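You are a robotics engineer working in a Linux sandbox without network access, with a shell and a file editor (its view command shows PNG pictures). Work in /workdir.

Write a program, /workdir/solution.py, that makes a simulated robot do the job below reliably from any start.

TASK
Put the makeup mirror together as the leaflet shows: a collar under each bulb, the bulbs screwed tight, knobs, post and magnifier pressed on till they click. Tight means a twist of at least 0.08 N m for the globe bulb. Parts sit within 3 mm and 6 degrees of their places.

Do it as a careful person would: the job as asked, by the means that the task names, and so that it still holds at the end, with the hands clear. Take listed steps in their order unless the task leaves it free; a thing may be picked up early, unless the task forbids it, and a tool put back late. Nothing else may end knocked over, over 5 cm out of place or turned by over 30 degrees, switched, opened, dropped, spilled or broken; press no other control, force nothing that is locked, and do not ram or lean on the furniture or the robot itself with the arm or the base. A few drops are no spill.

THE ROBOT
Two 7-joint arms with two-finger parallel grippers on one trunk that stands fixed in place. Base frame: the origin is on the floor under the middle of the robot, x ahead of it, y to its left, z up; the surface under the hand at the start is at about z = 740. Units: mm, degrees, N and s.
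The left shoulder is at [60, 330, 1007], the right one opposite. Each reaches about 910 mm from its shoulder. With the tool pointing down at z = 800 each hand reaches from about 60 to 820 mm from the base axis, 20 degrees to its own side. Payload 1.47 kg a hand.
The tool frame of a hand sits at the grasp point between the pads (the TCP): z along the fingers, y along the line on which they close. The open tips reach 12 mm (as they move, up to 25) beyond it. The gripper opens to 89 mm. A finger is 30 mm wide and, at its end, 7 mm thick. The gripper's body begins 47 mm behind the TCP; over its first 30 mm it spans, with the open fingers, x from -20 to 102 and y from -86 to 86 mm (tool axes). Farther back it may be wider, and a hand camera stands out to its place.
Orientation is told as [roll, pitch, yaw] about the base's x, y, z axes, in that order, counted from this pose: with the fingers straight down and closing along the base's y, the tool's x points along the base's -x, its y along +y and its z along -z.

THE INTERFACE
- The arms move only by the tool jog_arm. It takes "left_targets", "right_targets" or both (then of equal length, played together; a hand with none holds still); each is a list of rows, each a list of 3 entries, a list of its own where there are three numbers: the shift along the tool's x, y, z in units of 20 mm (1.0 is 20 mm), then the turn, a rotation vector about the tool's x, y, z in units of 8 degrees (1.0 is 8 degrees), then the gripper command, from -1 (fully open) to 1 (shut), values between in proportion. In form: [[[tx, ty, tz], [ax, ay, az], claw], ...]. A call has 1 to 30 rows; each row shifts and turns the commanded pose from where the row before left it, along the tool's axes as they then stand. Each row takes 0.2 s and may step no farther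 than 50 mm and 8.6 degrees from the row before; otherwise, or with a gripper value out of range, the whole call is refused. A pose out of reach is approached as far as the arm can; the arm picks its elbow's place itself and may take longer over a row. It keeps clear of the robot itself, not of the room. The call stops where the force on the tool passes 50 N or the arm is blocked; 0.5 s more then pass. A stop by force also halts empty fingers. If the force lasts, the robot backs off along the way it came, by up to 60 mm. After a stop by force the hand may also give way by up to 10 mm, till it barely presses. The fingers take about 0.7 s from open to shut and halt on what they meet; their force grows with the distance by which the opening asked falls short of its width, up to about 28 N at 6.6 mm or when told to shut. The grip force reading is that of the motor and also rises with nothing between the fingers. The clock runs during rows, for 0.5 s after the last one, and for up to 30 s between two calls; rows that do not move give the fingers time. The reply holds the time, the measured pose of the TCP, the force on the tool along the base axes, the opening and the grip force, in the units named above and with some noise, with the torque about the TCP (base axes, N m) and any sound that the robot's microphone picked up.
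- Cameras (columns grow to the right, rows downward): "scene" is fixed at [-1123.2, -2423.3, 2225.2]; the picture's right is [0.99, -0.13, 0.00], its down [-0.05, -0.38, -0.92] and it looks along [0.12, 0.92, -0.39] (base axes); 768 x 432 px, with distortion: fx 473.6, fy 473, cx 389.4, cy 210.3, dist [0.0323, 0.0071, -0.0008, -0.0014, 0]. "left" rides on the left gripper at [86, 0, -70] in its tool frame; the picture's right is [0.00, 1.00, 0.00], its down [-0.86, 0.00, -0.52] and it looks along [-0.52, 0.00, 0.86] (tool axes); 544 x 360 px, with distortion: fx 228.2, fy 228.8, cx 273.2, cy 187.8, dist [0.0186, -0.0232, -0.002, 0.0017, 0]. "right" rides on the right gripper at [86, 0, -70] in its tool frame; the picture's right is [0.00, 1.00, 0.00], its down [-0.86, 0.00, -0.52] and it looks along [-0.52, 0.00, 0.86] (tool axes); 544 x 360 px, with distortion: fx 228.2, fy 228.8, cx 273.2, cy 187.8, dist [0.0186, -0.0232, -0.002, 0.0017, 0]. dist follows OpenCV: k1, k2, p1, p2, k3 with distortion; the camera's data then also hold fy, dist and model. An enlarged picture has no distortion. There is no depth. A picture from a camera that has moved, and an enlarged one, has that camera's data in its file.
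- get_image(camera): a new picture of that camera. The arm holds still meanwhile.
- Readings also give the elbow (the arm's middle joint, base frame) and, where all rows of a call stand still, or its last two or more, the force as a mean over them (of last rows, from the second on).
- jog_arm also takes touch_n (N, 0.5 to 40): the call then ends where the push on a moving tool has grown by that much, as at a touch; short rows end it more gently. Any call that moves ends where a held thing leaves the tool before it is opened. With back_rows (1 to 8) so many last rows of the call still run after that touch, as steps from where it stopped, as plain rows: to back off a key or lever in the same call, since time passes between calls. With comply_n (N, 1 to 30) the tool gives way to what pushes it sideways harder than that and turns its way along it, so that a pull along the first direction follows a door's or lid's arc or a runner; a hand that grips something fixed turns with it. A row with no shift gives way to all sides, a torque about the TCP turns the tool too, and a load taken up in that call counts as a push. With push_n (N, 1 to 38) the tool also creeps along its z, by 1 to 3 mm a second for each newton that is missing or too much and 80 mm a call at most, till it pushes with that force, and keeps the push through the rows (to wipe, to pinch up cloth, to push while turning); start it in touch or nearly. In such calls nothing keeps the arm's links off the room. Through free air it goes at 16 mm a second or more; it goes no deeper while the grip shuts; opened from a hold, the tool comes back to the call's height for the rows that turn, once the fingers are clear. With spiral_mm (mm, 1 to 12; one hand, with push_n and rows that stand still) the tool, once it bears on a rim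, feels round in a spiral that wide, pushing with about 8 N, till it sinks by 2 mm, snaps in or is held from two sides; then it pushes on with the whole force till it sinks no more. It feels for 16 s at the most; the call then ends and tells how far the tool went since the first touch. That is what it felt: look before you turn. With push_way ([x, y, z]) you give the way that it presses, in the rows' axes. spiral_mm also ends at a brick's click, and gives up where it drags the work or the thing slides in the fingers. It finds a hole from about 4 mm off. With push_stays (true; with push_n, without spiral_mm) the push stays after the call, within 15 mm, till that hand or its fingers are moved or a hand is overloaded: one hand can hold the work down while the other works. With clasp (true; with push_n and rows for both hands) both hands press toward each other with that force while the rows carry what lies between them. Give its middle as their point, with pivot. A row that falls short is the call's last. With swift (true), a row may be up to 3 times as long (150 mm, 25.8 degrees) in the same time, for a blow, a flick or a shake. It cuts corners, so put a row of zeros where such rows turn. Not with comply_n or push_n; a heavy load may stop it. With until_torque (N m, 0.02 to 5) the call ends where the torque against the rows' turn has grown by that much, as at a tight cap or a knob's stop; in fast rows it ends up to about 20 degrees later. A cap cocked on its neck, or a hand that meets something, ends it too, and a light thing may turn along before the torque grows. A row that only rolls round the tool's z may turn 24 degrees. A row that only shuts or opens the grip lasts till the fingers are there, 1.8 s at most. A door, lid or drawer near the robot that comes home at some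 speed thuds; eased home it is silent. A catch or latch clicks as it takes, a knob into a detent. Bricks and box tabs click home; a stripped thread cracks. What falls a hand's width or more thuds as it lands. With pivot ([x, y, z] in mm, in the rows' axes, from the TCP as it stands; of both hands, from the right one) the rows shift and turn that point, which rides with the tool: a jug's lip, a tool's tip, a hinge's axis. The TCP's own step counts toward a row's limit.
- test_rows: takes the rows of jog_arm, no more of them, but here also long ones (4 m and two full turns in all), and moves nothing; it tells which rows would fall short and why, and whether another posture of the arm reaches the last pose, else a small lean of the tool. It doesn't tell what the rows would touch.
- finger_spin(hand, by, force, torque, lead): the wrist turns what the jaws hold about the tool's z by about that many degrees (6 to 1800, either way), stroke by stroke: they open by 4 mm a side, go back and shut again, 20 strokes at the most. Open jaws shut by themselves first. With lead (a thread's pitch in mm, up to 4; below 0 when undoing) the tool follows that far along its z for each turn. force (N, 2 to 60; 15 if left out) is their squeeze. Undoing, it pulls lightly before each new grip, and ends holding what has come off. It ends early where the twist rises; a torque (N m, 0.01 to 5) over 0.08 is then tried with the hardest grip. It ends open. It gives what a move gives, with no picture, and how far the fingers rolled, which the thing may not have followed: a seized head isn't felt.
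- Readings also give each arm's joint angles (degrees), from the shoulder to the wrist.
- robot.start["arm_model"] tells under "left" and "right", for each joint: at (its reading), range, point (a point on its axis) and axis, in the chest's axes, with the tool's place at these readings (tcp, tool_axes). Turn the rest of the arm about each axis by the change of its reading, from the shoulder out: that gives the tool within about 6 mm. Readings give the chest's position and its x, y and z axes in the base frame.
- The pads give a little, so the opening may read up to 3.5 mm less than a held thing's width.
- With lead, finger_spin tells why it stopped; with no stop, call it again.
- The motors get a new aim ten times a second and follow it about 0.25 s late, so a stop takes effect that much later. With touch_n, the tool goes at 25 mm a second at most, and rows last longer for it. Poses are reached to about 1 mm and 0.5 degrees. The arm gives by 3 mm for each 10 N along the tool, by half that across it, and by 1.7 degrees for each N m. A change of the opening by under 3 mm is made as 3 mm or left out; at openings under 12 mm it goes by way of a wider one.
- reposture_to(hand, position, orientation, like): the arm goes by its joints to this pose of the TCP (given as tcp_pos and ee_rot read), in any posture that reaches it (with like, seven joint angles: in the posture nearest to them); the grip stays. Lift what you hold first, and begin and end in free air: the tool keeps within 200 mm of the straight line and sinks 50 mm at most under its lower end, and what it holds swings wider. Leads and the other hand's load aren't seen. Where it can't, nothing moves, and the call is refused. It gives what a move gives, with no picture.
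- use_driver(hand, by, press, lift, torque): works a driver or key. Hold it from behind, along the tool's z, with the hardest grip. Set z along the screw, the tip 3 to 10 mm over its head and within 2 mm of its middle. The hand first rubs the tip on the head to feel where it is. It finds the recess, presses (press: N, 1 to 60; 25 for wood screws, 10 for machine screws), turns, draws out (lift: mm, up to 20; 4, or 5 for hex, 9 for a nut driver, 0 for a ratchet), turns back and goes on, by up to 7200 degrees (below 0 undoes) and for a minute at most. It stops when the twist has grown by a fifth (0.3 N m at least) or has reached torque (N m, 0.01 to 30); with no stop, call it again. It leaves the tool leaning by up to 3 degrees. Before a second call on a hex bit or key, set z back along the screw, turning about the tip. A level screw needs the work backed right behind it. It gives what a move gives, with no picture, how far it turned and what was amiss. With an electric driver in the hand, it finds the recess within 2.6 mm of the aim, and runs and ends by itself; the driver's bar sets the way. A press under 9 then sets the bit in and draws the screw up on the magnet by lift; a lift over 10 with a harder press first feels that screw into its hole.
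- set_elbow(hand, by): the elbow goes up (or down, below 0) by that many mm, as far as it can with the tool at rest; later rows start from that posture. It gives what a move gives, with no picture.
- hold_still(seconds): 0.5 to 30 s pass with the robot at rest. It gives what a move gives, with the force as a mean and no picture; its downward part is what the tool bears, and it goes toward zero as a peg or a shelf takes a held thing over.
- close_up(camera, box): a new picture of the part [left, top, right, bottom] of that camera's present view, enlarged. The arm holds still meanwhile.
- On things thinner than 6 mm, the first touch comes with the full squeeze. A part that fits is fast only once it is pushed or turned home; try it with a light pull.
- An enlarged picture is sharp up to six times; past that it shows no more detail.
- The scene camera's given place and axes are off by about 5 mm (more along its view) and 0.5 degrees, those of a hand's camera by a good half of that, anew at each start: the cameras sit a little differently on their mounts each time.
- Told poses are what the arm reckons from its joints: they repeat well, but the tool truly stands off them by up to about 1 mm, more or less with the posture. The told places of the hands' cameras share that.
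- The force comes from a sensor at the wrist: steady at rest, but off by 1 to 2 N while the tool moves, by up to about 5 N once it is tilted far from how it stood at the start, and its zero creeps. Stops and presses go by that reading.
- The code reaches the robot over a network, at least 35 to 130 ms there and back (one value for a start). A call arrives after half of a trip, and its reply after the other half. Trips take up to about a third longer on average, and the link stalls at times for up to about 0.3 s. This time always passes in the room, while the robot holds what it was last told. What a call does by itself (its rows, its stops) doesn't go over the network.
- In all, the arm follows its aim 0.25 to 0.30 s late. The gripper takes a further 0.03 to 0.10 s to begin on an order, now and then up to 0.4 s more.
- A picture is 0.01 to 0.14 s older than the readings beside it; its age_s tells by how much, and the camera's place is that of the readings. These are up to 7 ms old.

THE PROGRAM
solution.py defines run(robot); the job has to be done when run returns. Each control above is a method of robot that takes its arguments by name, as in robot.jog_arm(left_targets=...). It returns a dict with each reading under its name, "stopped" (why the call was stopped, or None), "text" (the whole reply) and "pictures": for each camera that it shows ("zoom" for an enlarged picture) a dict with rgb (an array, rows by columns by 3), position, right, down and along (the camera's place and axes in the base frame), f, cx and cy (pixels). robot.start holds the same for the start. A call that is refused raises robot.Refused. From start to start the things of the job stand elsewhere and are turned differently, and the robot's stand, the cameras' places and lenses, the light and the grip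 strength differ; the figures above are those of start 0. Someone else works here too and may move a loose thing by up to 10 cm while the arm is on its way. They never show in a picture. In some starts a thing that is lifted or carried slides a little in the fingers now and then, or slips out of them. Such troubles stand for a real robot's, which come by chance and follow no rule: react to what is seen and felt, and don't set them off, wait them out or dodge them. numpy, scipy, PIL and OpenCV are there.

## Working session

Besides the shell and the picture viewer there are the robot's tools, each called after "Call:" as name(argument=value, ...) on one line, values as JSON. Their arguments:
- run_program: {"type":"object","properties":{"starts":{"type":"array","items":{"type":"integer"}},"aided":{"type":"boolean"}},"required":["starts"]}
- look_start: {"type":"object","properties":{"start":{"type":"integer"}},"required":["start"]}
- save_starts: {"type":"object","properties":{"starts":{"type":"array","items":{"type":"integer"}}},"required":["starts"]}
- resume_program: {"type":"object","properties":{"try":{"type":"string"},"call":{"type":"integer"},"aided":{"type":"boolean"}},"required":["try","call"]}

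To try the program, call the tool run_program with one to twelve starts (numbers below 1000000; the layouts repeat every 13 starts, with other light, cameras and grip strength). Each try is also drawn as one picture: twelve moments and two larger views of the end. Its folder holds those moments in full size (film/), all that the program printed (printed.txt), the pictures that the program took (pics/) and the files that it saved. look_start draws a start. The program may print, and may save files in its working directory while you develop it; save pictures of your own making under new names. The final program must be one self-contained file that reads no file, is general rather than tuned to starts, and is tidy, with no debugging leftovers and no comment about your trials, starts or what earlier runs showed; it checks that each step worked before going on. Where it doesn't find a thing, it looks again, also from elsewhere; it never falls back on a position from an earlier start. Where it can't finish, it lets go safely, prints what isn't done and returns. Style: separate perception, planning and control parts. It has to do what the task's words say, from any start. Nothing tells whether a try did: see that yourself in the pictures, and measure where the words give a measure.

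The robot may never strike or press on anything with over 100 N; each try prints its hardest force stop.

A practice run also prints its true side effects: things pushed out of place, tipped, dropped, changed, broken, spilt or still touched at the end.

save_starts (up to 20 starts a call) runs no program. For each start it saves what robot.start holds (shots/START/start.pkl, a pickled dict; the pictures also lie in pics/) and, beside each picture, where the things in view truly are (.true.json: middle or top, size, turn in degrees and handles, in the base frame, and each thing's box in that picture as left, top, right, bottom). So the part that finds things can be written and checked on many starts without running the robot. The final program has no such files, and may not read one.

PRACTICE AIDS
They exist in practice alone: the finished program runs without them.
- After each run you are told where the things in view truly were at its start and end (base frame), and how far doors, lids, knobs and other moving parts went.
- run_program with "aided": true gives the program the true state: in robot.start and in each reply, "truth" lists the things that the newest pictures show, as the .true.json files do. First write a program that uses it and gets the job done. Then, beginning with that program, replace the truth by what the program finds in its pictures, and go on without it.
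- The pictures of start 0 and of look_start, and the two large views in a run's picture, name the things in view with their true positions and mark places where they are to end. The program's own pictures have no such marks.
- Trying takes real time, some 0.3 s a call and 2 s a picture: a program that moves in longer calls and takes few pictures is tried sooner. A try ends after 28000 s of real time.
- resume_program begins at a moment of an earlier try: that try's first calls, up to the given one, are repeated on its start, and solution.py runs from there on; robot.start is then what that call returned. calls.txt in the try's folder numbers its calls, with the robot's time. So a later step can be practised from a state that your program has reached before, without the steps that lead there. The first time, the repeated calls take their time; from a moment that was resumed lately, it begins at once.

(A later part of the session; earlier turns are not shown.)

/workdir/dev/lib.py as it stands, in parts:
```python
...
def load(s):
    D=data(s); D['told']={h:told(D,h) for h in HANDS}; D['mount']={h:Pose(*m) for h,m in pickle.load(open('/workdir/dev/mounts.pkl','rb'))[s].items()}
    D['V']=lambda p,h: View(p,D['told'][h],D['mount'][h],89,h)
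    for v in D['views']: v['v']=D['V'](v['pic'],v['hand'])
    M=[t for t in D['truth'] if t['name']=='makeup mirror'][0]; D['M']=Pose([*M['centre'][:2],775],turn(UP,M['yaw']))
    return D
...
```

```bash
cd /workdir; cut -c1-250 runs/010_start3/log.txt | head -45; echo; cut -c1-250 runs/011_start3/log.txt | head -30; cat runs/011_start3/printed.txt | head
```

```text
grip t=216.9 p=[515.8, -63.2, 873.2] r=[0.4, -0.4, 179.9] F=[-0.4, 0.2, 0.0] T=[-0.04, -0.08, 0.01] w=0.0 | 
at [ 511.  -125.   821.4] t=221.7 p=[510.7, -124.8, 821.5] r=[0.0, 0.0, -179.8] F=[-0.4, -0.1, -0.1] T=[0.0, -0.07, 0.01] w=0.0 | 
down 12 3 t=223.2 p=[511.5, -124.8, 817.1] r=[0.0, 0.0, -179.8] F=[-0.5, 0.2, 0.5] T=[-0.04, -0.06, 0.01] w=0.0 | stopped in row 5 (right hand): touch
push 10 t=225.0 p=[511.9, -124.8, 816.9] r=[-0.2, 0.1, -179.8] F=[-2.3, -0.2, 8.9] T=[-0.06, 0.06, 0.01] w=0.0 | 
push 20 t=226.8 p=[512.0, -124.6, 816.7] r=[-0.2, 0.1, -179.8] F=[-7.6, -2.7, 20.3] T=[-0.1, 0.23, 0.02] w=0.0 | 
push 26 t=228.7 p=[512.1, -124.5, 816.6] r=[-0.2, 0.1, -179.8] F=[-10.1, -4.0, 26.4] T=[-0.13, 0.35, 0.02] w=0.0 | 
push 30 t=230.5 p=[512.2, -124.4, 816.5] r=[-0.1, 0.0, -179.8] F=[-12.1, -4.9, 30.2] T=[-0.17, 0.41, 0.03] w=0.0 | 
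push 34 t=232.3 p=[512.1, -124.2, 815.7] r=[-0.1, 0.0, -179.8] F=[-14.0, -5.9, 34.6] T=[-0.19, 0.5, 0.02] w=0.0 | heard: snap
push 38 t=234.2 p=[512.1, -124.1, 815.7] r=[-0.1, 0.0, -179.8] F=[-15.7, -6.9, 38.4] T=[-0.19, 0.55, 0.03] w=0.0 | 
truth [('mirror', [614.0, -63.0, 769.0], -90.0, 0), ('knob', [512.0, -125.0, 783.0], 166.0, 0), ('knob', [512.0, -1.0, 784.0], -55.0, 0)]
at [511.   -1.  821.4] t=240.3 p=[511.7, -1.0, 821.2] r=[0.0, 0.0, 179.9] F=[-0.2, 0.0, 0.2] T=[0.0, -0.04, 0.01] w=0.0 | 
down 12 3 t=241.8 p=[512.0, -0.8, 816.9] r=[0.0, 0.0, 179.9] F=[-0.1, -0.1, 0.7] T=[-0.01, -0.02, 0.01] w=0.0 | stopped in row 4 (right hand): touch
push 10 t=243.6 p=[512.0, -0.6, 816.7] r=[-0.2, 0.4, 179.9] F=[0.2, 0.4, 8.4] T=[-0.03, 0.02, 0.01] w=0.0 | 
push 20 t=245.5 p=[512.2, -0.6, 816.5] r=[-0.4, 0.1, -179.9] F=[-0.9, -1.6, 17.8] T=[-0.01, 0.02, 0.01] w=0.0 | 
push 26 t=247.3 p=[511.9, -0.7, 815.7] r=[-0.3, 0.1, -179.8] F=[-1.9, -0.8, 24.9] T=[-0.06, 0.07, 0.01] w=0.0 | heard: snap
push 30 t=249.1 p=[511.9, -0.8, 815.7] r=[-0.5, 0.0, -179.8] F=[-0.5, -0.7, 29.7] T=[-0.08, 0.1, 0.02] w=0.0 | 
push 34 t=250.9 p=[511.9, -0.8, 815.6] r=[-0.6, 0.2, -179.8] F=[-1.0, -1.0, 34.1] T=[-0.05, 0.08, 0.01] w=0.0 | 
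push 38 t=252.8 p=[512.0, -0.8, 815.6] r=[-0.6, -0.1, -179.8] F=[-1.1, -0.6, 38.0] T=[-0.1, 0.04, -0.01] w=0.0 | 
truth [('mirror', [614.0, -63.0, 769.0], -90.0, 0), ('knob', [512.0, -125.0, 783.0], 166.0, 0), ('knob', [512.0, -1.0, 783.0], -55.0, 0)]

[ 3.42020143e-01 -4.18853874e-17 -9.39692621e-01]
grip t=220.6 p=[619.3, 257.0, 891.6] r=[0.1, 19.8, -179.9] F=[-0.1, 0.0, 0.2] T=[-0.03, -0.03, 0.0] w=60.0 | 
at [619.3 257.  801.5] t=224.8 p=[618.8, 257.4, 802.0] r=[0.1, 19.7, -180.0] F=[0.5, -0.2, 0.0] T=[0.03, 0.06, 0.01] w=60.0 | 
grip t=226.5 p=[619.1, 257.7, 801.7] r=[0.1, 20.1, -180.0] F=[0.0, 0.2, 0.0] T=[-0.05, -0.02, -0.01] w=39.6 | 
at [529.3  55.9 844.5] t=233.6 p=[529.0, 55.1, 844.2] r=[-0.1, 20.0, -144.8] F=[0.2, -0.1, -0.3] T=[-0.01, 0.01, 0.0] w=39.6 | 
down t=235.7 p=[529.6, 56.3, 834.4] r=[0.5, 20.2, -144.5] F=[2.1, 0.0, 0.3] T=[0.04, -0.03, 0.02] w=39.6 | stopped in row 8 (left hand): touch
truth [('mirror', [613.0, -63.0, 769.0], -90.0, 0), ('collar', [594.0, -237.0, 755.0], -174.0, 0), ('collar', [617.0, -185.0, 789.0], 77.0, 31), ('collar', [701.0, -184.0, 790.0], -92.0, 35), ('collar', [746.0, -392.0, 755.0], 59.0, 0), ('collar', [5
pre t=235.7 p=[529.6, 56.3, 834.4] r=[0.5, 20.2, -144.5] F=[2.1, 0.0, 0.3] T=[0.04, -0.03, 0.02] w=39.6 | stopped in row 8 (left hand): touch
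stroke 0 t=238.2 p=[529.9, 59.2, 834.3] r=[0.7, 20.6, 145.0] F=[2.8, -1.1, 1.2] T=[-0.02, -0.14, 0.02] w=39.6 | 
grip t=239.2 p=[528.7, 58.7, 833.1] r=[0.6, 19.9, 144.9] F=[0.1, -0.3, -0.2] T=[0.03, -0.01, 0.02] w=51.6 | 
grip t=244.1 p=[529.9, 55.9, 833.5] r=[-0.2, 20.0, -145.2] F=[0.0, -0.3, -0.2] T=[0.03, -0.01, 0.02] w=39.6 | 
[{'name': 'globe bulb', 'centre': [531.0, 57.0, 814.0], 'size': [40.0, 40.0, 61.0], 'yaw': -126.0, 'tilt': 0, 'foot_top_z': [784.0, 845.0]}]
pre t=244.1 p=[529.9, 55.9, 833.5] r=[-0.2, 20.0, -145.2] F=[0.0, -0.3, -0.2] T=[0.03, -0.01, 0.02] w=39.6 | 
stroke 1 t=246.6 p=[529.8, 58.5, 832.9] r=[-0.2, 20.2, 144.4] F=[3.0, -2.6, 0.5] T=[0.09, 0.18, 0.01] w=39.6 | 
grip t=247.6 p=[528.7, 59.7, 833.1] r=[-0.2, 20.2, 144.9] F=[0.3, -0.3, 0.1] T=[0.03, 0.02, 0.01] w=51.6 | 
grip t=252.5 p=[529.5, 55.8, 833.3] r=[0.0, 19.9, -145.1] F=[-0.3, -0.4, 0.0] T=[0.04, -0.04, 0.0] w=39.6 | 
[{'name': 'globe bulb', 'centre': [531.0, 57.0, 814.0], 'size': [40.0, 40.0, 61.0], 'yaw': 164.0, 'tilt': 0, 'foot_top_z': [783.0, 844.0]}]
pre t=252.5 p=[529.5, 55.8, 833.3] r=[0.0, 19.9, -145.1] F=[-0.3, -0.4, 0.0] T=[0.04, -0.04, 0.0] w=39.6 | 
stroke 2 t=255.1 p=[529.3, 58.7, 832.7] r=[-0.1, 20.0, 144.9] F=[1.0, -1.2, 0.0] T=[0.02, 0.01, 0.02] w=39.6 | 
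grip t=256.2 p=[529.3, 58.6, 833.9] r=[-0.1, 20.0, 144.9] F=[0.3, -0.6, -0.1] T=[0.08, 0.04, 0.01] w=52.4 | 
grip t=260.7 p=[529.2, 55.6, 833.3] r=[-0.1, 19.6, -145.5] F=[0.4, 0.2, -0.1] T=[-0.04, 0.04, 0.01] w=39.2 | 
pre t=260.7 p=[529.2, 55.6, 833.3] r=[-0.1, 19.6, -145.5] F=[0.4, 0.2, -0.1] T=[-0.04, 0.04, 0.01] w=39.2 | 
stroke 3 t=263.1 p=[529.3, 58.4, 833.0] r=[0.0, 19.8, 144.6] F=[0.5, -2.0, -0.1] T=[0.0, 0.02, -0.02] w=39.2 | 
grip t=264.1 p=[529.4, 59.7, 833.0] r=[-0.1, 19.8, 144.6] F=[0.5, -0.1, 0.0] T=[0.01, 0.05, 0.0] w=52.0 | 
grip t=268.9 p=[530.1, 56.1, 832.1] r=[-0.3, 19.9, -145.0] F=[0.2, -0.2, -0.3] T=[0.02, 0.01, 0.01] w=38.8 | 
pre t=268.9 p=[530.1, 56.1, 832.1] r=[-0.3, 19.9, -145.0] F=[0.2, -0.2, -0.3] T=[0.02, 0.01, 0.01] w=38.8 | 
stroke 4 t=271.4 p=[529.8, 57.9, 831.5] r=[-0.3, 20.1, 144.9] F=[3.3, -2.6, 0.0] T=[0.04, 0.05, 0.02] w=38.8 | 
grip t=273.2 p=[529.8, 58.0, 831.5] r=[-0.3, 20.1, 144.8] F=[0.4, -0.4, 0.1] T=[0.05, 0.06, 0.01] w=52.0 | 
grip t=277.5 p=[529.5, 55.9, 832.2] r=[0.0, 20.1, -145.0] F=[0.2, 0.2, -0.2] T=[-0.01, 0.02, 0.01] w=39.2 | 
pre t=277.5 p=[529.5, 55.9, 832.2] r=[0.0, 20.1, -145.0] F=[0.2, 0.2, -0.2] T=[-0.01, 0.02, 0.01] w=39.2 | 
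```

```bash
cd /workdir; cut -c1-230 runs/009_start3/log.txt | grep -v '^truth' | head -70; tail -22 runs/011_start3/log.txt | cut -c1-230; sed -n '/^def run/,$p' runs/011_start3/solution.py
```

```text
--- collar (0, 0)
grip t=8.8 p=[670.0, -354.6, 839.4] r=[0.0, -0.1, 179.9] F=[-0.2, -0.2, -0.2] T=[0.02, -0.04, 0.0] w=52.0 | 
at [ 670.  -355.   775.5] t=12.7 p=[670.4, -355.5, 775.7] r=[0.0, -0.1, 180.0] F=[0.0, -0.4, 0.3] T=[0.06, -0.01, 0.0] w=52.0 | 
grip t=14.3 p=[670.4, -355.8, 775.6] r=[0.0, -0.1, 179.9] F=[-0.3, -0.3, 0.1] T=[0.04, -0.04, 0.01] w=36.0 | 
at [ 531.  -184.   819.5] t=20.6 p=[530.8, -183.5, 819.3] r=[0.0, -0.2, 180.0] F=[-0.2, -0.2, -0.2] T=[0.03, -0.03, 0.0] w=36.0 | 
down 22 3 t=23.5 p=[530.5, -182.9, 801.3] r=[0.0, 0.3, 180.0] F=[0.1, 0.8, 0.0] T=[0.04, -0.03, 0.01] w=36.0 | stopped in row 11 (right hand): touch
push 6 t=25.3 p=[530.7, -182.8, 801.3] r=[0.0, 0.3, -180.0] F=[-2.3, 1.1, 5.5] T=[-0.06, -0.04, 0.02] w=36.0 | 
grip t=26.9 p=[530.6, -182.9, 801.2] r=[0.0, 0.2, 180.0] F=[-0.2, -0.2, -0.3] T=[0.03, -0.03, 0.0] w=52.0 | 
--- collar (1.5, 0)
grip t=30.0 p=[598.7, -323.9, 838.6] r=[-0.1, -0.1, 180.0] F=[-0.2, -0.2, 0.0] T=[0.02, -0.02, 0.0] w=52.0 | 
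at [ 599.  -324.   775.5] t=33.9 p=[598.3, -323.7, 774.5] r=[-0.1, 0.4, 180.0] F=[0.0, -0.3, -0.1] T=[0.04, 0.01, 0.01] w=52.0 | 
grip t=35.2 p=[598.5, -323.7, 774.8] r=[-0.1, 0.5, 180.0] F=[-0.1, -0.2, -0.2] T=[0.03, 0.0, 0.01] w=35.6 | 
at [ 614.5 -184.   819.5] t=41.1 p=[614.5, -183.9, 819.6] r=[-0.1, 0.2, 179.9] F=[-0.2, -0.3, -0.1] T=[0.04, -0.03, 0.0] w=35.6 | 
down 22 3 t=42.7 p=[615.0, -183.8, 814.8] r=[0.2, 0.0, -179.8] F=[-0.3, -0.1, 0.3] T=[0.0, -0.04, 0.02] w=35.6 | stopped in row 5 (right hand): touch
push 6 t=44.5 p=[615.5, -183.5, 814.8] r=[0.0, 0.2, -179.8] F=[-0.7, -0.8, 5.7] T=[0.08, -0.01, 0.02] w=35.6 | 
grip t=46.1 p=[615.3, -183.6, 814.7] r=[0.0, 0.1, -179.8] F=[-0.2, -0.1, 0.2] T=[0.01, -0.04, 0.01] w=51.6 | 
--- collar (3, 0)
grip t=50.8 p=[664.3, -270.9, 839.1] r=[-0.1, -0.2, -179.8] F=[-0.2, -0.1, 0.0] T=[0.0, -0.04, 0.01] w=51.6 | 
at [ 664.  -271.   775.5] t=54.7 p=[663.9, -271.5, 776.1] r=[-0.1, -0.2, -179.9] F=[-0.2, -0.3, -0.5] T=[0.05, -0.03, 0.01] w=51.6 | 
grip t=56.3 p=[664.0, -271.5, 776.2] r=[-0.1, -0.2, -179.9] F=[-0.3, -0.5, -0.2] T=[0.05, -0.05, 0.01] w=36.0 | 
at [ 698.  -184.   819.5] t=64.4 p=[698.3, -184.2, 819.3] r=[0.1, -0.3, 180.0] F=[-0.1, -0.1, -0.5] T=[0.01, -0.03, 0.01] w=36.0 | 
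down 22 3 t=66.0 p=[698.6, -183.7, 816.3] r=[0.1, -0.3, -180.0] F=[-0.3, -0.2, 0.0] T=[0.02, -0.05, 0.01] w=36.0 | stopped in row 5 (right hand): touch
push 6 t=67.8 p=[699.0, -183.6, 816.3] r=[0.0, -0.1, -180.0] F=[-0.9, -0.7, 6.0] T=[0.02, 0.07, 0.04] w=36.0 | 
grip t=69.4 p=[698.9, -183.6, 816.2] r=[0.0, -0.1, -180.0] F=[-0.4, -0.3, -0.1] T=[0.05, -0.06, 0.01] w=52.0 | 
--- collar (0, 2)
grip t=72.4 p=[731.6, -271.2, 838.6] r=[0.0, -0.1, 180.0] F=[0.0, -0.1, -0.2] T=[0.01, -0.01, 0.02] w=52.0 | 
at [ 732.  -271.   775.5] t=76.5 p=[731.5, -271.4, 776.2] r=[0.0, 0.1, 180.0] F=[-0.1, 0.0, -0.3] T=[0.0, -0.02, 0.02] w=52.0 | 
grip t=77.9 p=[732.0, -272.1, 776.0] r=[0.0, -0.2, 180.0] F=[-0.1, 0.1, -0.5] T=[-0.02, -0.02, 0.01] w=36.0 | 
at [531.   60.  819.5] t=84.0 p=[530.7, 58.8, 818.5] r=[-0.2, 0.1, -180.0] F=[-0.5, -0.1, -0.5] T=[0.0, -0.08, 0.02] w=36.0 | 
down 22 3 t=85.6 p=[530.7, 59.1, 814.8] r=[-0.2, 0.1, -180.0] F=[-0.1, -1.0, 0.0] T=[0.1, 0.01, 0.01] w=36.0 | stopped in row 5 (right hand): touch
push 6 t=87.5 p=[530.8, 59.2, 814.9] r=[-0.2, 0.1, -180.0] F=[-3.2, -3.0, 6.2] T=[-0.07, 0.08, 0.0] w=36.0 | 
grip t=89.0 p=[530.7, 59.0, 814.7] r=[-0.2, 0.2, -180.0] F=[-0.2, -0.5, -0.1] T=[0.09, -0.04, 0.01] w=52.0 | 
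--- knob 0
grip t=94.7 p=[491.9, -447.5, 839.3] r=[-0.2, 0.0, -179.9] F=[-0.3, 0.1, -0.2] T=[-0.01, -0.06, 0.01] w=40.0 | 
at [ 492 -447  777] t=98.7 p=[492.5, -446.7, 777.4] r=[0.2, -0.1, -179.9] F=[-0.1, -0.2, -0.2] T=[0.03, -0.02, 0.01] w=40.0 | 
grip t=99.9 p=[492.3, -446.6, 777.3] r=[0.2, -0.1, -179.9] F=[-0.4, -0.3, -0.3] T=[0.04, -0.07, 0.01] w=23.6 | 
at [ 511. -125.  818.] t=107.7 p=[510.4, -125.8, 818.2] r=[0.0, 0.0, -180.0] F=[-0.4, 0.0, -0.3] T=[0.0, -0.07, 0.02] w=23.6 | 
down 22 3 t=109.3 p=[510.3, -124.9, 811.3] r=[0.0, -0.1, -180.0] F=[-0.6, 0.0, 0.2] T=[0.07, -0.07, 0.01] w=23.6 | stopped in row 5 (right hand): touch
push 4 t=111.2 p=[510.0, -124.3, 810.3] r=[-0.1, 0.0, -179.9] F=[-0.6, 1.3, 2.4] T=[0.08, 0.06, 0.02] w=23.6 | 
push 8 t=113.0 p=[510.0, -124.6, 804.6] r=[-0.1, 0.0, -179.9] F=[-4.0, 1.1, 7.8] T=[0.01, 0.05, 0.02] w=23.6 | 
push 12 t=114.8 p=[510.1, -124.4, 804.5] r=[-0.1, 0.0, -179.9] F=[-5.7, 0.4, 11.7] T=[-0.01, 0.06, 0.02] w=23.6 | 
push 16 t=116.7 p=[510.2, -124.4, 804.5] r=[-0.1, 0.0, -179.9] F=[-7.4, -0.7, 15.8] T=[-0.03, 0.18, 0.01] w=23.6 | 
push 22 t=118.6 p=[510.2, -124.4, 804.3] r=[-0.1, 0.1, -179.9] F=[-10.3, -2.1, 21.7] T=[-0.03, 0.21, 0.02] w=23.6 | 
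push 30 t=120.4 p=[511.7, -124.3, 800.9] r=[-0.2, 0.2, -180.0] F=[-12.0, -3.3, 29.7] T=[-0.1, 0.22, 0.03] w=23.6 | 
grip t=122.4 p=[511.6, -124.7, 801.2] r=[-0.2, 0.2, -180.0] F=[-0.3, -0.2, -0.2] T=[0.03, -0.05, 0.01] w=39.6 | 
--- knob 1.5
grip t=126.3 p=[715.2, -502.4, 830.4] r=[0.0, -0.1, -180.0] F=[-0.4, 0.2, -0.2] T=[-0.04, -0.06, 0.02] w=39.6 | 
at [ 715 -502  768] t=130.2 p=[715.2, -501.9, 767.3] r=[-0.1, -0.3, -179.9] F=[-1.6, 0.1, 0.9] T=[-0.01, -0.24, 0.04] w=39.6 | 
grip t=131.2 p=[715.4, -501.6, 768.0] r=[0.0, -0.5, 179.9] F=[-0.9, 0.3, 0.7] T=[0.0, -0.22, 0.06] w=24.0 | 
at [512.5  -1.  818. ] t=139.3 p=[511.7, -0.6, 817.5] r=[0.5, 0.0, -179.9] F=[-0.6, -0.3, -0.3] T=[0.06, -0.1, 0.02] w=24.0 | 
down 22 3 t=141.0 p=[512.2, -0.5, 811.8] r=[0.4, 0.0, -179.9] F=[-0.3, 0.0, 0.0] T=[-0.01, -0.05, 0.02] w=24.0 | stopped in row 6 (right hand): touch
push 4 t=143.0 p=[512.2, -0.6, 811.8] r=[0.3, 0.0, -179.9] F=[-1.9, -0.1, 4.5] T=[0.0, 0.0, 0.02] w=24.0 | 
push 8 t=144.8 p=[512.6, -0.4, 811.8] r=[0.3, 0.0, -179.9] F=[-2.5, -0.4, 7.6] T=[-0.08, 0.09, 0.02] w=24.0 | 
push 12 t=146.6 p=[512.9, -0.1, 811.6] r=[0.2, 0.1, -179.9] F=[-3.6, -2.5, 12.5] T=[-0.03, 0.12, 0.03] w=24.0 | 
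push 16 t=148.5 p=[514.9, 0.3, 809.2] r=[0.2, 0.3, -180.0] F=[-1.2, -2.7, 14.7] T=[-0.06, 0.16, 0.02] w=24.0 | 
push 22 t=150.3 p=[515.5, 0.3, 806.3] r=[0.2, 0.4, -180.0] F=[-4.5, -4.6, 21.0] T=[-0.11, 0.07, 0.0] w=24.0 | 
push 30 t=152.1 p=[515.5, 0.3, 806.3] r=[0.1, 0.5, -180.0] F=[-7.4, -6.5, 29.6] T=[-0.18, 0.16, 0.02] w=24.0 | 
grip t=154.1 p=[515.1, -0.0, 806.2] r=[0.1, 0.6, -180.0] F=[0.0, 0.1, -0.4] T=[-0.02, -0.01, 0.02] w=40.0 | 
--- post
grip t=157.9 p=[524.0, -273.4, 854.4] r=[0.1, -0.2, 179.9] F=[-0.1, -0.2, -0.2] T=[0.02, -0.01, 0.01] w=34.0 | 
at [ 524 -273  790] t=160.2 p=[524.0, -272.9, 790.1] r=[0.1, 0.1, 180.0] F=[0.0, 0.2, 0.0] T=[-0.02, -0.01, 0.01] w=34.0 | 
grip t=161.5 p=[524.3, -272.7, 790.1] r=[-0.2, 0.1, -180.0] F=[-0.5, 0.5, 0.0] T=[0.01, -0.06, 0.01] w=18.0 | 
at [516. -63. 815.] t=167.6 p=[516.2, -63.4, 814.7] r=[-0.1, 0.0, 180.0] F=[0.1, 0.2, -0.2] T=[-0.04, 0.0, 0.0] w=18.0 | 
down 22 3 t=169.3 p=[516.3, -62.7, 807.9] r=[-0.1, 0.0, -180.0] F=[0.7, 0.8, -0.3] T=[0.06, 0.0, 0.01] w=18.0 | stopped in row 6 (right hand): touch
push 4 t=171.2 p=[516.4, -62.7, 803.7] r=[-0.2, 0.0, -180.0] F=[-1.1, 2.1, 2.9] T=[0.05, -0.02, 0.0] w=18.0 | 
push 8 t=173.0 p=[516.9, -62.6, 803.6] r=[-0.2, 0.0, -180.0] F=[-3.5, 0.7, 8.4] T=[0.0, 0.08, 0.01] w=18.0 | 
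push 12 t=174.8 p=[516.9, -62.6, 803.5] r=[-0.2, 0.1, -180.0] F=[-4.1, -0.1, 11.6] T=[-0.05, 0.08, 0.0] w=18.0 | 
push 16 t=176.7 p=[516.8, -62.1, 802.4] r=[-0.2, 0.1, -180.0] F=[-4.8, -0.7, 14.3] T=[-0.06, 0.12, 0.01] w=18.0 | heard: snap
push 22 t=178.5 p=[516.8, -62.1, 802.4] r=[-0.2, 0.2, 180.0] F=[-8.7, -3.0, 21.8] T=[-0.12, 0.17, -0.01] w=18.0 | 
push 30 t=180.3 p=[517.6, -62.1, 800.5] r=[-0.1, 0.2, -180.0] F=[-11.1, -4.9, 29.1] T=[-0.22, 0.3, 0.01] w=18.0 | 
[([530.0, 57.0, 806.0], -125.0)]
more t=373.9 p=[530.2, 57.5, 825.9] r=[0.0, 20.3, 176.0] F=[2.0, -2.5, 0.5] T=[0.03, -0.01, 0.88] w=39.2 | 
[([530.0, 57.0, 806.0], -125.0)]
more t=374.8 p=[530.8, 57.5, 825.9] r=[0.1, 20.3, 173.2] F=[3.2, -2.6, 0.1] T=[0.03, 0.06, 0.85] w=39.6 | 
[([530.0, 57.0, 806.0], -125.0)]
more t=375.7 p=[530.4, 57.6, 825.8] r=[0.0, 20.4, 169.9] F=[2.8, -1.7, 0.2] T=[-0.07, 0.04, 0.76] w=39.6 | 
[([530.0, 57.0, 806.0], -125.0)]
more t=376.7 p=[530.5, 57.6, 825.7] r=[0.0, 20.2, 166.7] F=[0.6, -2.3, -0.5] T=[0.04, -0.03, 0.73] w=39.6 | 
[([530.0, 57.0, 806.0], -125.0)]
more t=377.8 p=[530.3, 57.8, 825.7] r=[0.1, 20.3, 163.8] F=[-0.1, -2.0, 0.7] T=[-0.02, 0.0, 0.65] w=39.6 | 
[([530.0, 57.0, 806.0], -125.0)]
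more t=378.7 p=[530.2, 57.7, 825.7] r=[0.0, 20.2, 160.4] F=[1.1, -2.1, -0.2] T=[-0.12, -0.01, 0.55] w=39.2 | 
[([530.0, 57.0, 806.0], -125.0)]
more t=379.6 p=[530.4, 57.8, 825.7] r=[0.1, 20.3, 157.7] F=[2.3, -2.4, 0.0] T=[0.01, 0.03, 0.63] w=39.2 | 
[([530.0, 57.0, 806.0], -125.0)]
more t=380.5 p=[529.8, 58.0, 825.7] r=[0.1, 20.3, 155.1] F=[-1.0, -1.7, 0.3] T=[-0.04, 0.0, 0.74] w=39.2 | 
[([530.0, 57.0, 806.0], -125.0)]
more t=381.5 p=[530.9, 57.5, 825.7] r=[0.2, 20.3, 152.0] F=[0.8, -3.4, -0.4] T=[-0.01, 0.01, 0.92] w=39.2 | 
[([530.0, 57.0, 806.0], -125.0)]
more t=382.4 p=[530.4, 57.7, 825.7] r=[0.0, 20.4, 148.7] F=[1.2, -4.1, 0.1] T=[0.01, 0.02, 0.82] w=39.6 | 
grip t=383.4 p=[530.0, 58.8, 826.5] r=[0.1, 20.0, 147.5] F=[-0.1, -0.6, -0.1] T=[0.07, -0.02, 0.03] w=59.6 | 
truth [('mirror', [613.0, -63.0, 769.0], -90.0, 0), ('collar', [594.0, -237.0, 755.0], -174.0, 0), ('collar', [616.0, -185.0, 789.0], 77.0, 31), ('collar', [701.0, -184.0, 790.0], -92.0, 35), ('collar', [746.0, -392.0, 755.0], 59.
def run(robot):
    b=Bot(robot); h='left'
    b.last=robot.hold_still(seconds=0.5)
    go(b,'right',[300,-330,1000],[0,0,180])
    rpy=[0,0,180]
    R=rpy2R([0,20,180]); L(R[:,2])
    if R[0,2]<0: R=rpy2R([0,-20,180])
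    g=np.array([622,257,794.]); off=-8*R[:,2]
    go(b,h,g+off+[0,0,90],R); grip(b,h,claw(60)); fine(b,h,g+off,R); grip(b,h,1); b.move(h,g+off+[0,0,100],R)
    c=np.array([531.5,57.5,825.]); R=Rz(35)@R; off=-8*R[:,2]
    go(b,h,c+off+[0,0,50],R); fine(b,h,c+off+[0,0,12],R)
    b.jog(h,b.rows(h,c+off-[0,0,6],R,step=2),touch_n=3); L('down',br(b.last,h)); truth(b,h,'bulb')
    p0,R0_=b.pose(h); c=p0+8*R0_[:,2]
    tot=0
    for i in range(20):
        L('pre',br(b.last,h))
        arc(b,h,c,-70,.5,1,until_torque=0.12); L('stroke',i,br(b.last,h))
        if b.last['stopped']: break
        grip(b,h,claw(52)); c[2]-=.5; p0[2]-=.5
        arc(b,h,c,70,0,claw(52)); b.move(h,p0,R); grip(b,h,1)
        if i in (0,1,5): L([t for t in b.pic(h)['truth'] if 'globe' in t['name'] and t['centre'][2]>800])
    for i in range(14):
        L([(t['centre'],t['yaw']) for t in b.pic(h)['truth'] if 'globe' in t['name'] and t['centre'][2]>800])
        arc(b,h,c,-3,0,1); L('more',br(b.last,h))
    grip(b,h,claw(60)); truth(b,h,'bulb')
```

```bash
cd /workdir; grep -n "stroke 1[4-9]\|^more" runs/011_start3/log.txt | head -5 | cut -c1-330; sed -n '/^def arc/,/^def run/p' runs/011_start3/solution.py; sed -n 1,12p runs/011_start3/calls.txt | cut -c1-200; python3 - <<'E'
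import pickle
st=pickle.load(open('/workdir/shots/0/start.pkl','rb')); print(st.keys()); print(st['text'][-600:])
E
```

```text
68:stroke 14 t=353.6 p=[529.2, 58.5, 826.3] r=[0.1, 19.8, 144.9] F=[0.5, -2.6, 0.1] T=[0.13, 0.0, -0.01] w=39.6 | 
72:stroke 15 t=361.3 p=[529.0, 58.8, 825.7] r=[0.2, 19.9, 145.3] F=[0.2, -2.3, 0.0] T=[-0.01, 0.02, 0.0] w=39.6 | 
76:stroke 16 t=369.3 p=[530.0, 57.1, 826.0] r=[-0.2, 20.2, -170.8] F=[1.3, -0.4, -0.4] T=[0.01, 0.03, -0.09] w=39.6 | stopped in row 4 (left hand): the torque grew by the amount asked; the commanded pose is now the measured one
78:more t=370.2 p=[530.2, 57.2, 826.0] r=[-0.2, 20.2, -172.1] F=[0.2, -1.4, 0.1] T=[-0.01, -0.04, 0.69] w=39.6 | 
80:more t=371.1 p=[530.5, 57.3, 826.0] r=[-0.1, 20.2, -175.2] F=[2.7, -2.5, -0.3] T=[0.02, -0.03, 0.63] w=39.6 | 
def arc(b,h,c,ang,drop,cl,step=8,**k):
    p,R=b.pose(h); n=math.ceil(abs(ang)/step); rows=[]
    for i in range(n):
        Q=Rz(ang/n); p2=c+Q@(p-c)-[0,0,drop/n]; R2=Q@R
        rows.append([(R.T@(p2-p)/20).tolist(),(np.degrees(Rot.from_matrix(R.T@R2).as_rotvec())/8).tolist(),cl]); p,R=p2,R2
    b.jog(h,rows,**k)
def run(robot):
1 4.1 s reposture_to
2 7.5 s reposture_to
3 8.8 s jog_arm
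4 10.2 s jog_arm
5 11.0 s jog_arm
6 11.9 s jog_arm
7 12.7 s jog_arm
8 14.3 s jog_arm
9 15.5 s jog_arm
10 17.0 s reposture_to
11 18.1 s jog_arm
12 18.9 s jog_arm
dict_keys(['stopped', 'text', 'time', 'left_tcp_pos', 'left_ee_rot', 'left_contact_force', 'left_ft_torque', 'left_gripper_width', 'left_gripper_force', 'left_joint angles', 'left_elbow', 'right_tcp_pos', 'right_ee_rot', 'right_contact_force', 'right_ft_torque', 'right_gripper_width', 'right_gripper_force', 'right_joint angles', 'right_elbow', 'chest position', 'chest axes', 'pictures', 'arm_model'])
 [0.0, 0.0, 0.0]
left_ft_torque: [0.0, 0.0, 0.0]
left_gripper_width: 88.9
left_gripper_force: 0.0
left_joint angles: [48.0, -11.7, -20.3, 119.4, -4.2, 71.6, -150.5]
left_elbow: [66.2, 350.1, 1304.0]
right_tcp_pos: [415.9, -203.1, 1017.3]
right_ee_rot: [0.0, 0.0, 0.0]
right_contact_force: [0.0, 0.0, 0.0]
right_ft_torque: [0.0, 0.0, 0.0]
right_gripper_width: 88.9
right_gripper_force: 0.1
right_joint angles: [65.5, -25.7, -38.6, 127.5, -16.4, 73.7, -145.6]
right_elbow: [51.8, -425.1, 1289.0]
chest position: [-0.1, 0.0, 1007.1]
chest axes: [[1.0, -0.0003, 0.0], [0.0003, 1.0, 0.0], [0.0, 0.0, 1.0]]
```

```bash
cd /workdir; ls runs/00[3-6]*/pics | head -70 | tr '\n' ' '; ls /tmp/*.png /tmp/*.py | tr '\n' ' '
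```

```text
runs/003_start0/pics: 000_left.json 000_left.png 000_right.json 000_right.png 000_scene.json 000_scene.png 002_right.json 002_right.png 003_zoom.json 003_zoom.png  runs/004_start0/pics: 000_left.json 000_left.png 000_right.json 000_right.png 000_scene.json 000_scene.png 004_zoom.json 004_zoom.png 009_zoom.json 009_zoom.png 014_zoom.json 014_zoom.png 018_zoom.json 018_zoom.png 023_zoom.json 023_zoom.png 028_zoom.json 028_zoom.png 032_zoom.json 032_zoom.png 037_zoom.json 037_zoom.png 041_zoom.json 041_zoom.png 046_zoom.json 046_zoom.png 051_zoom.json 051_zoom.png 055_zoom.json 055_zoom.png 061_zoom.json 061_zoom.png 066_zoom.json 066_zoom.png 071_zoom.json 071_zoom.png 076_zoom.json 076_zoom.png 080_zoom.json 080_zoom.png  runs/005_start0/pics: 000_left.json 000_left.png 000_right.json 000_right.png 000_scene.json 000_scene.png 005_right.json 005_right.png 006_zoom.json 006_zoom.png 007_zoom.json 007_zoom.png 008_zoom.json 008_zoom.png 009_zoom.json /tmp/a.py /tmp/all_src.py /tmp/b0.png /tmp/b1.png /tmp/b2.png /tmp/cache.py /tmp/k.py /tmp/lay.py /tmp/m0.png /tmp/m1.py /tmp/m12.png /tmp/m2.py /tmp/m3.py /tmp/m4.png /tmp/m8.png /tmp/o.py /tmp/r.py /tmp/t.py /tmp/t1.py /tmp/t2.py /tmp/t3.py /tmp/t4.py /tmp/t5.py /tmp/t6.py /tmp/t7.py /tmp/t8.py /tmp/z.png /tmp/z2.png 
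```

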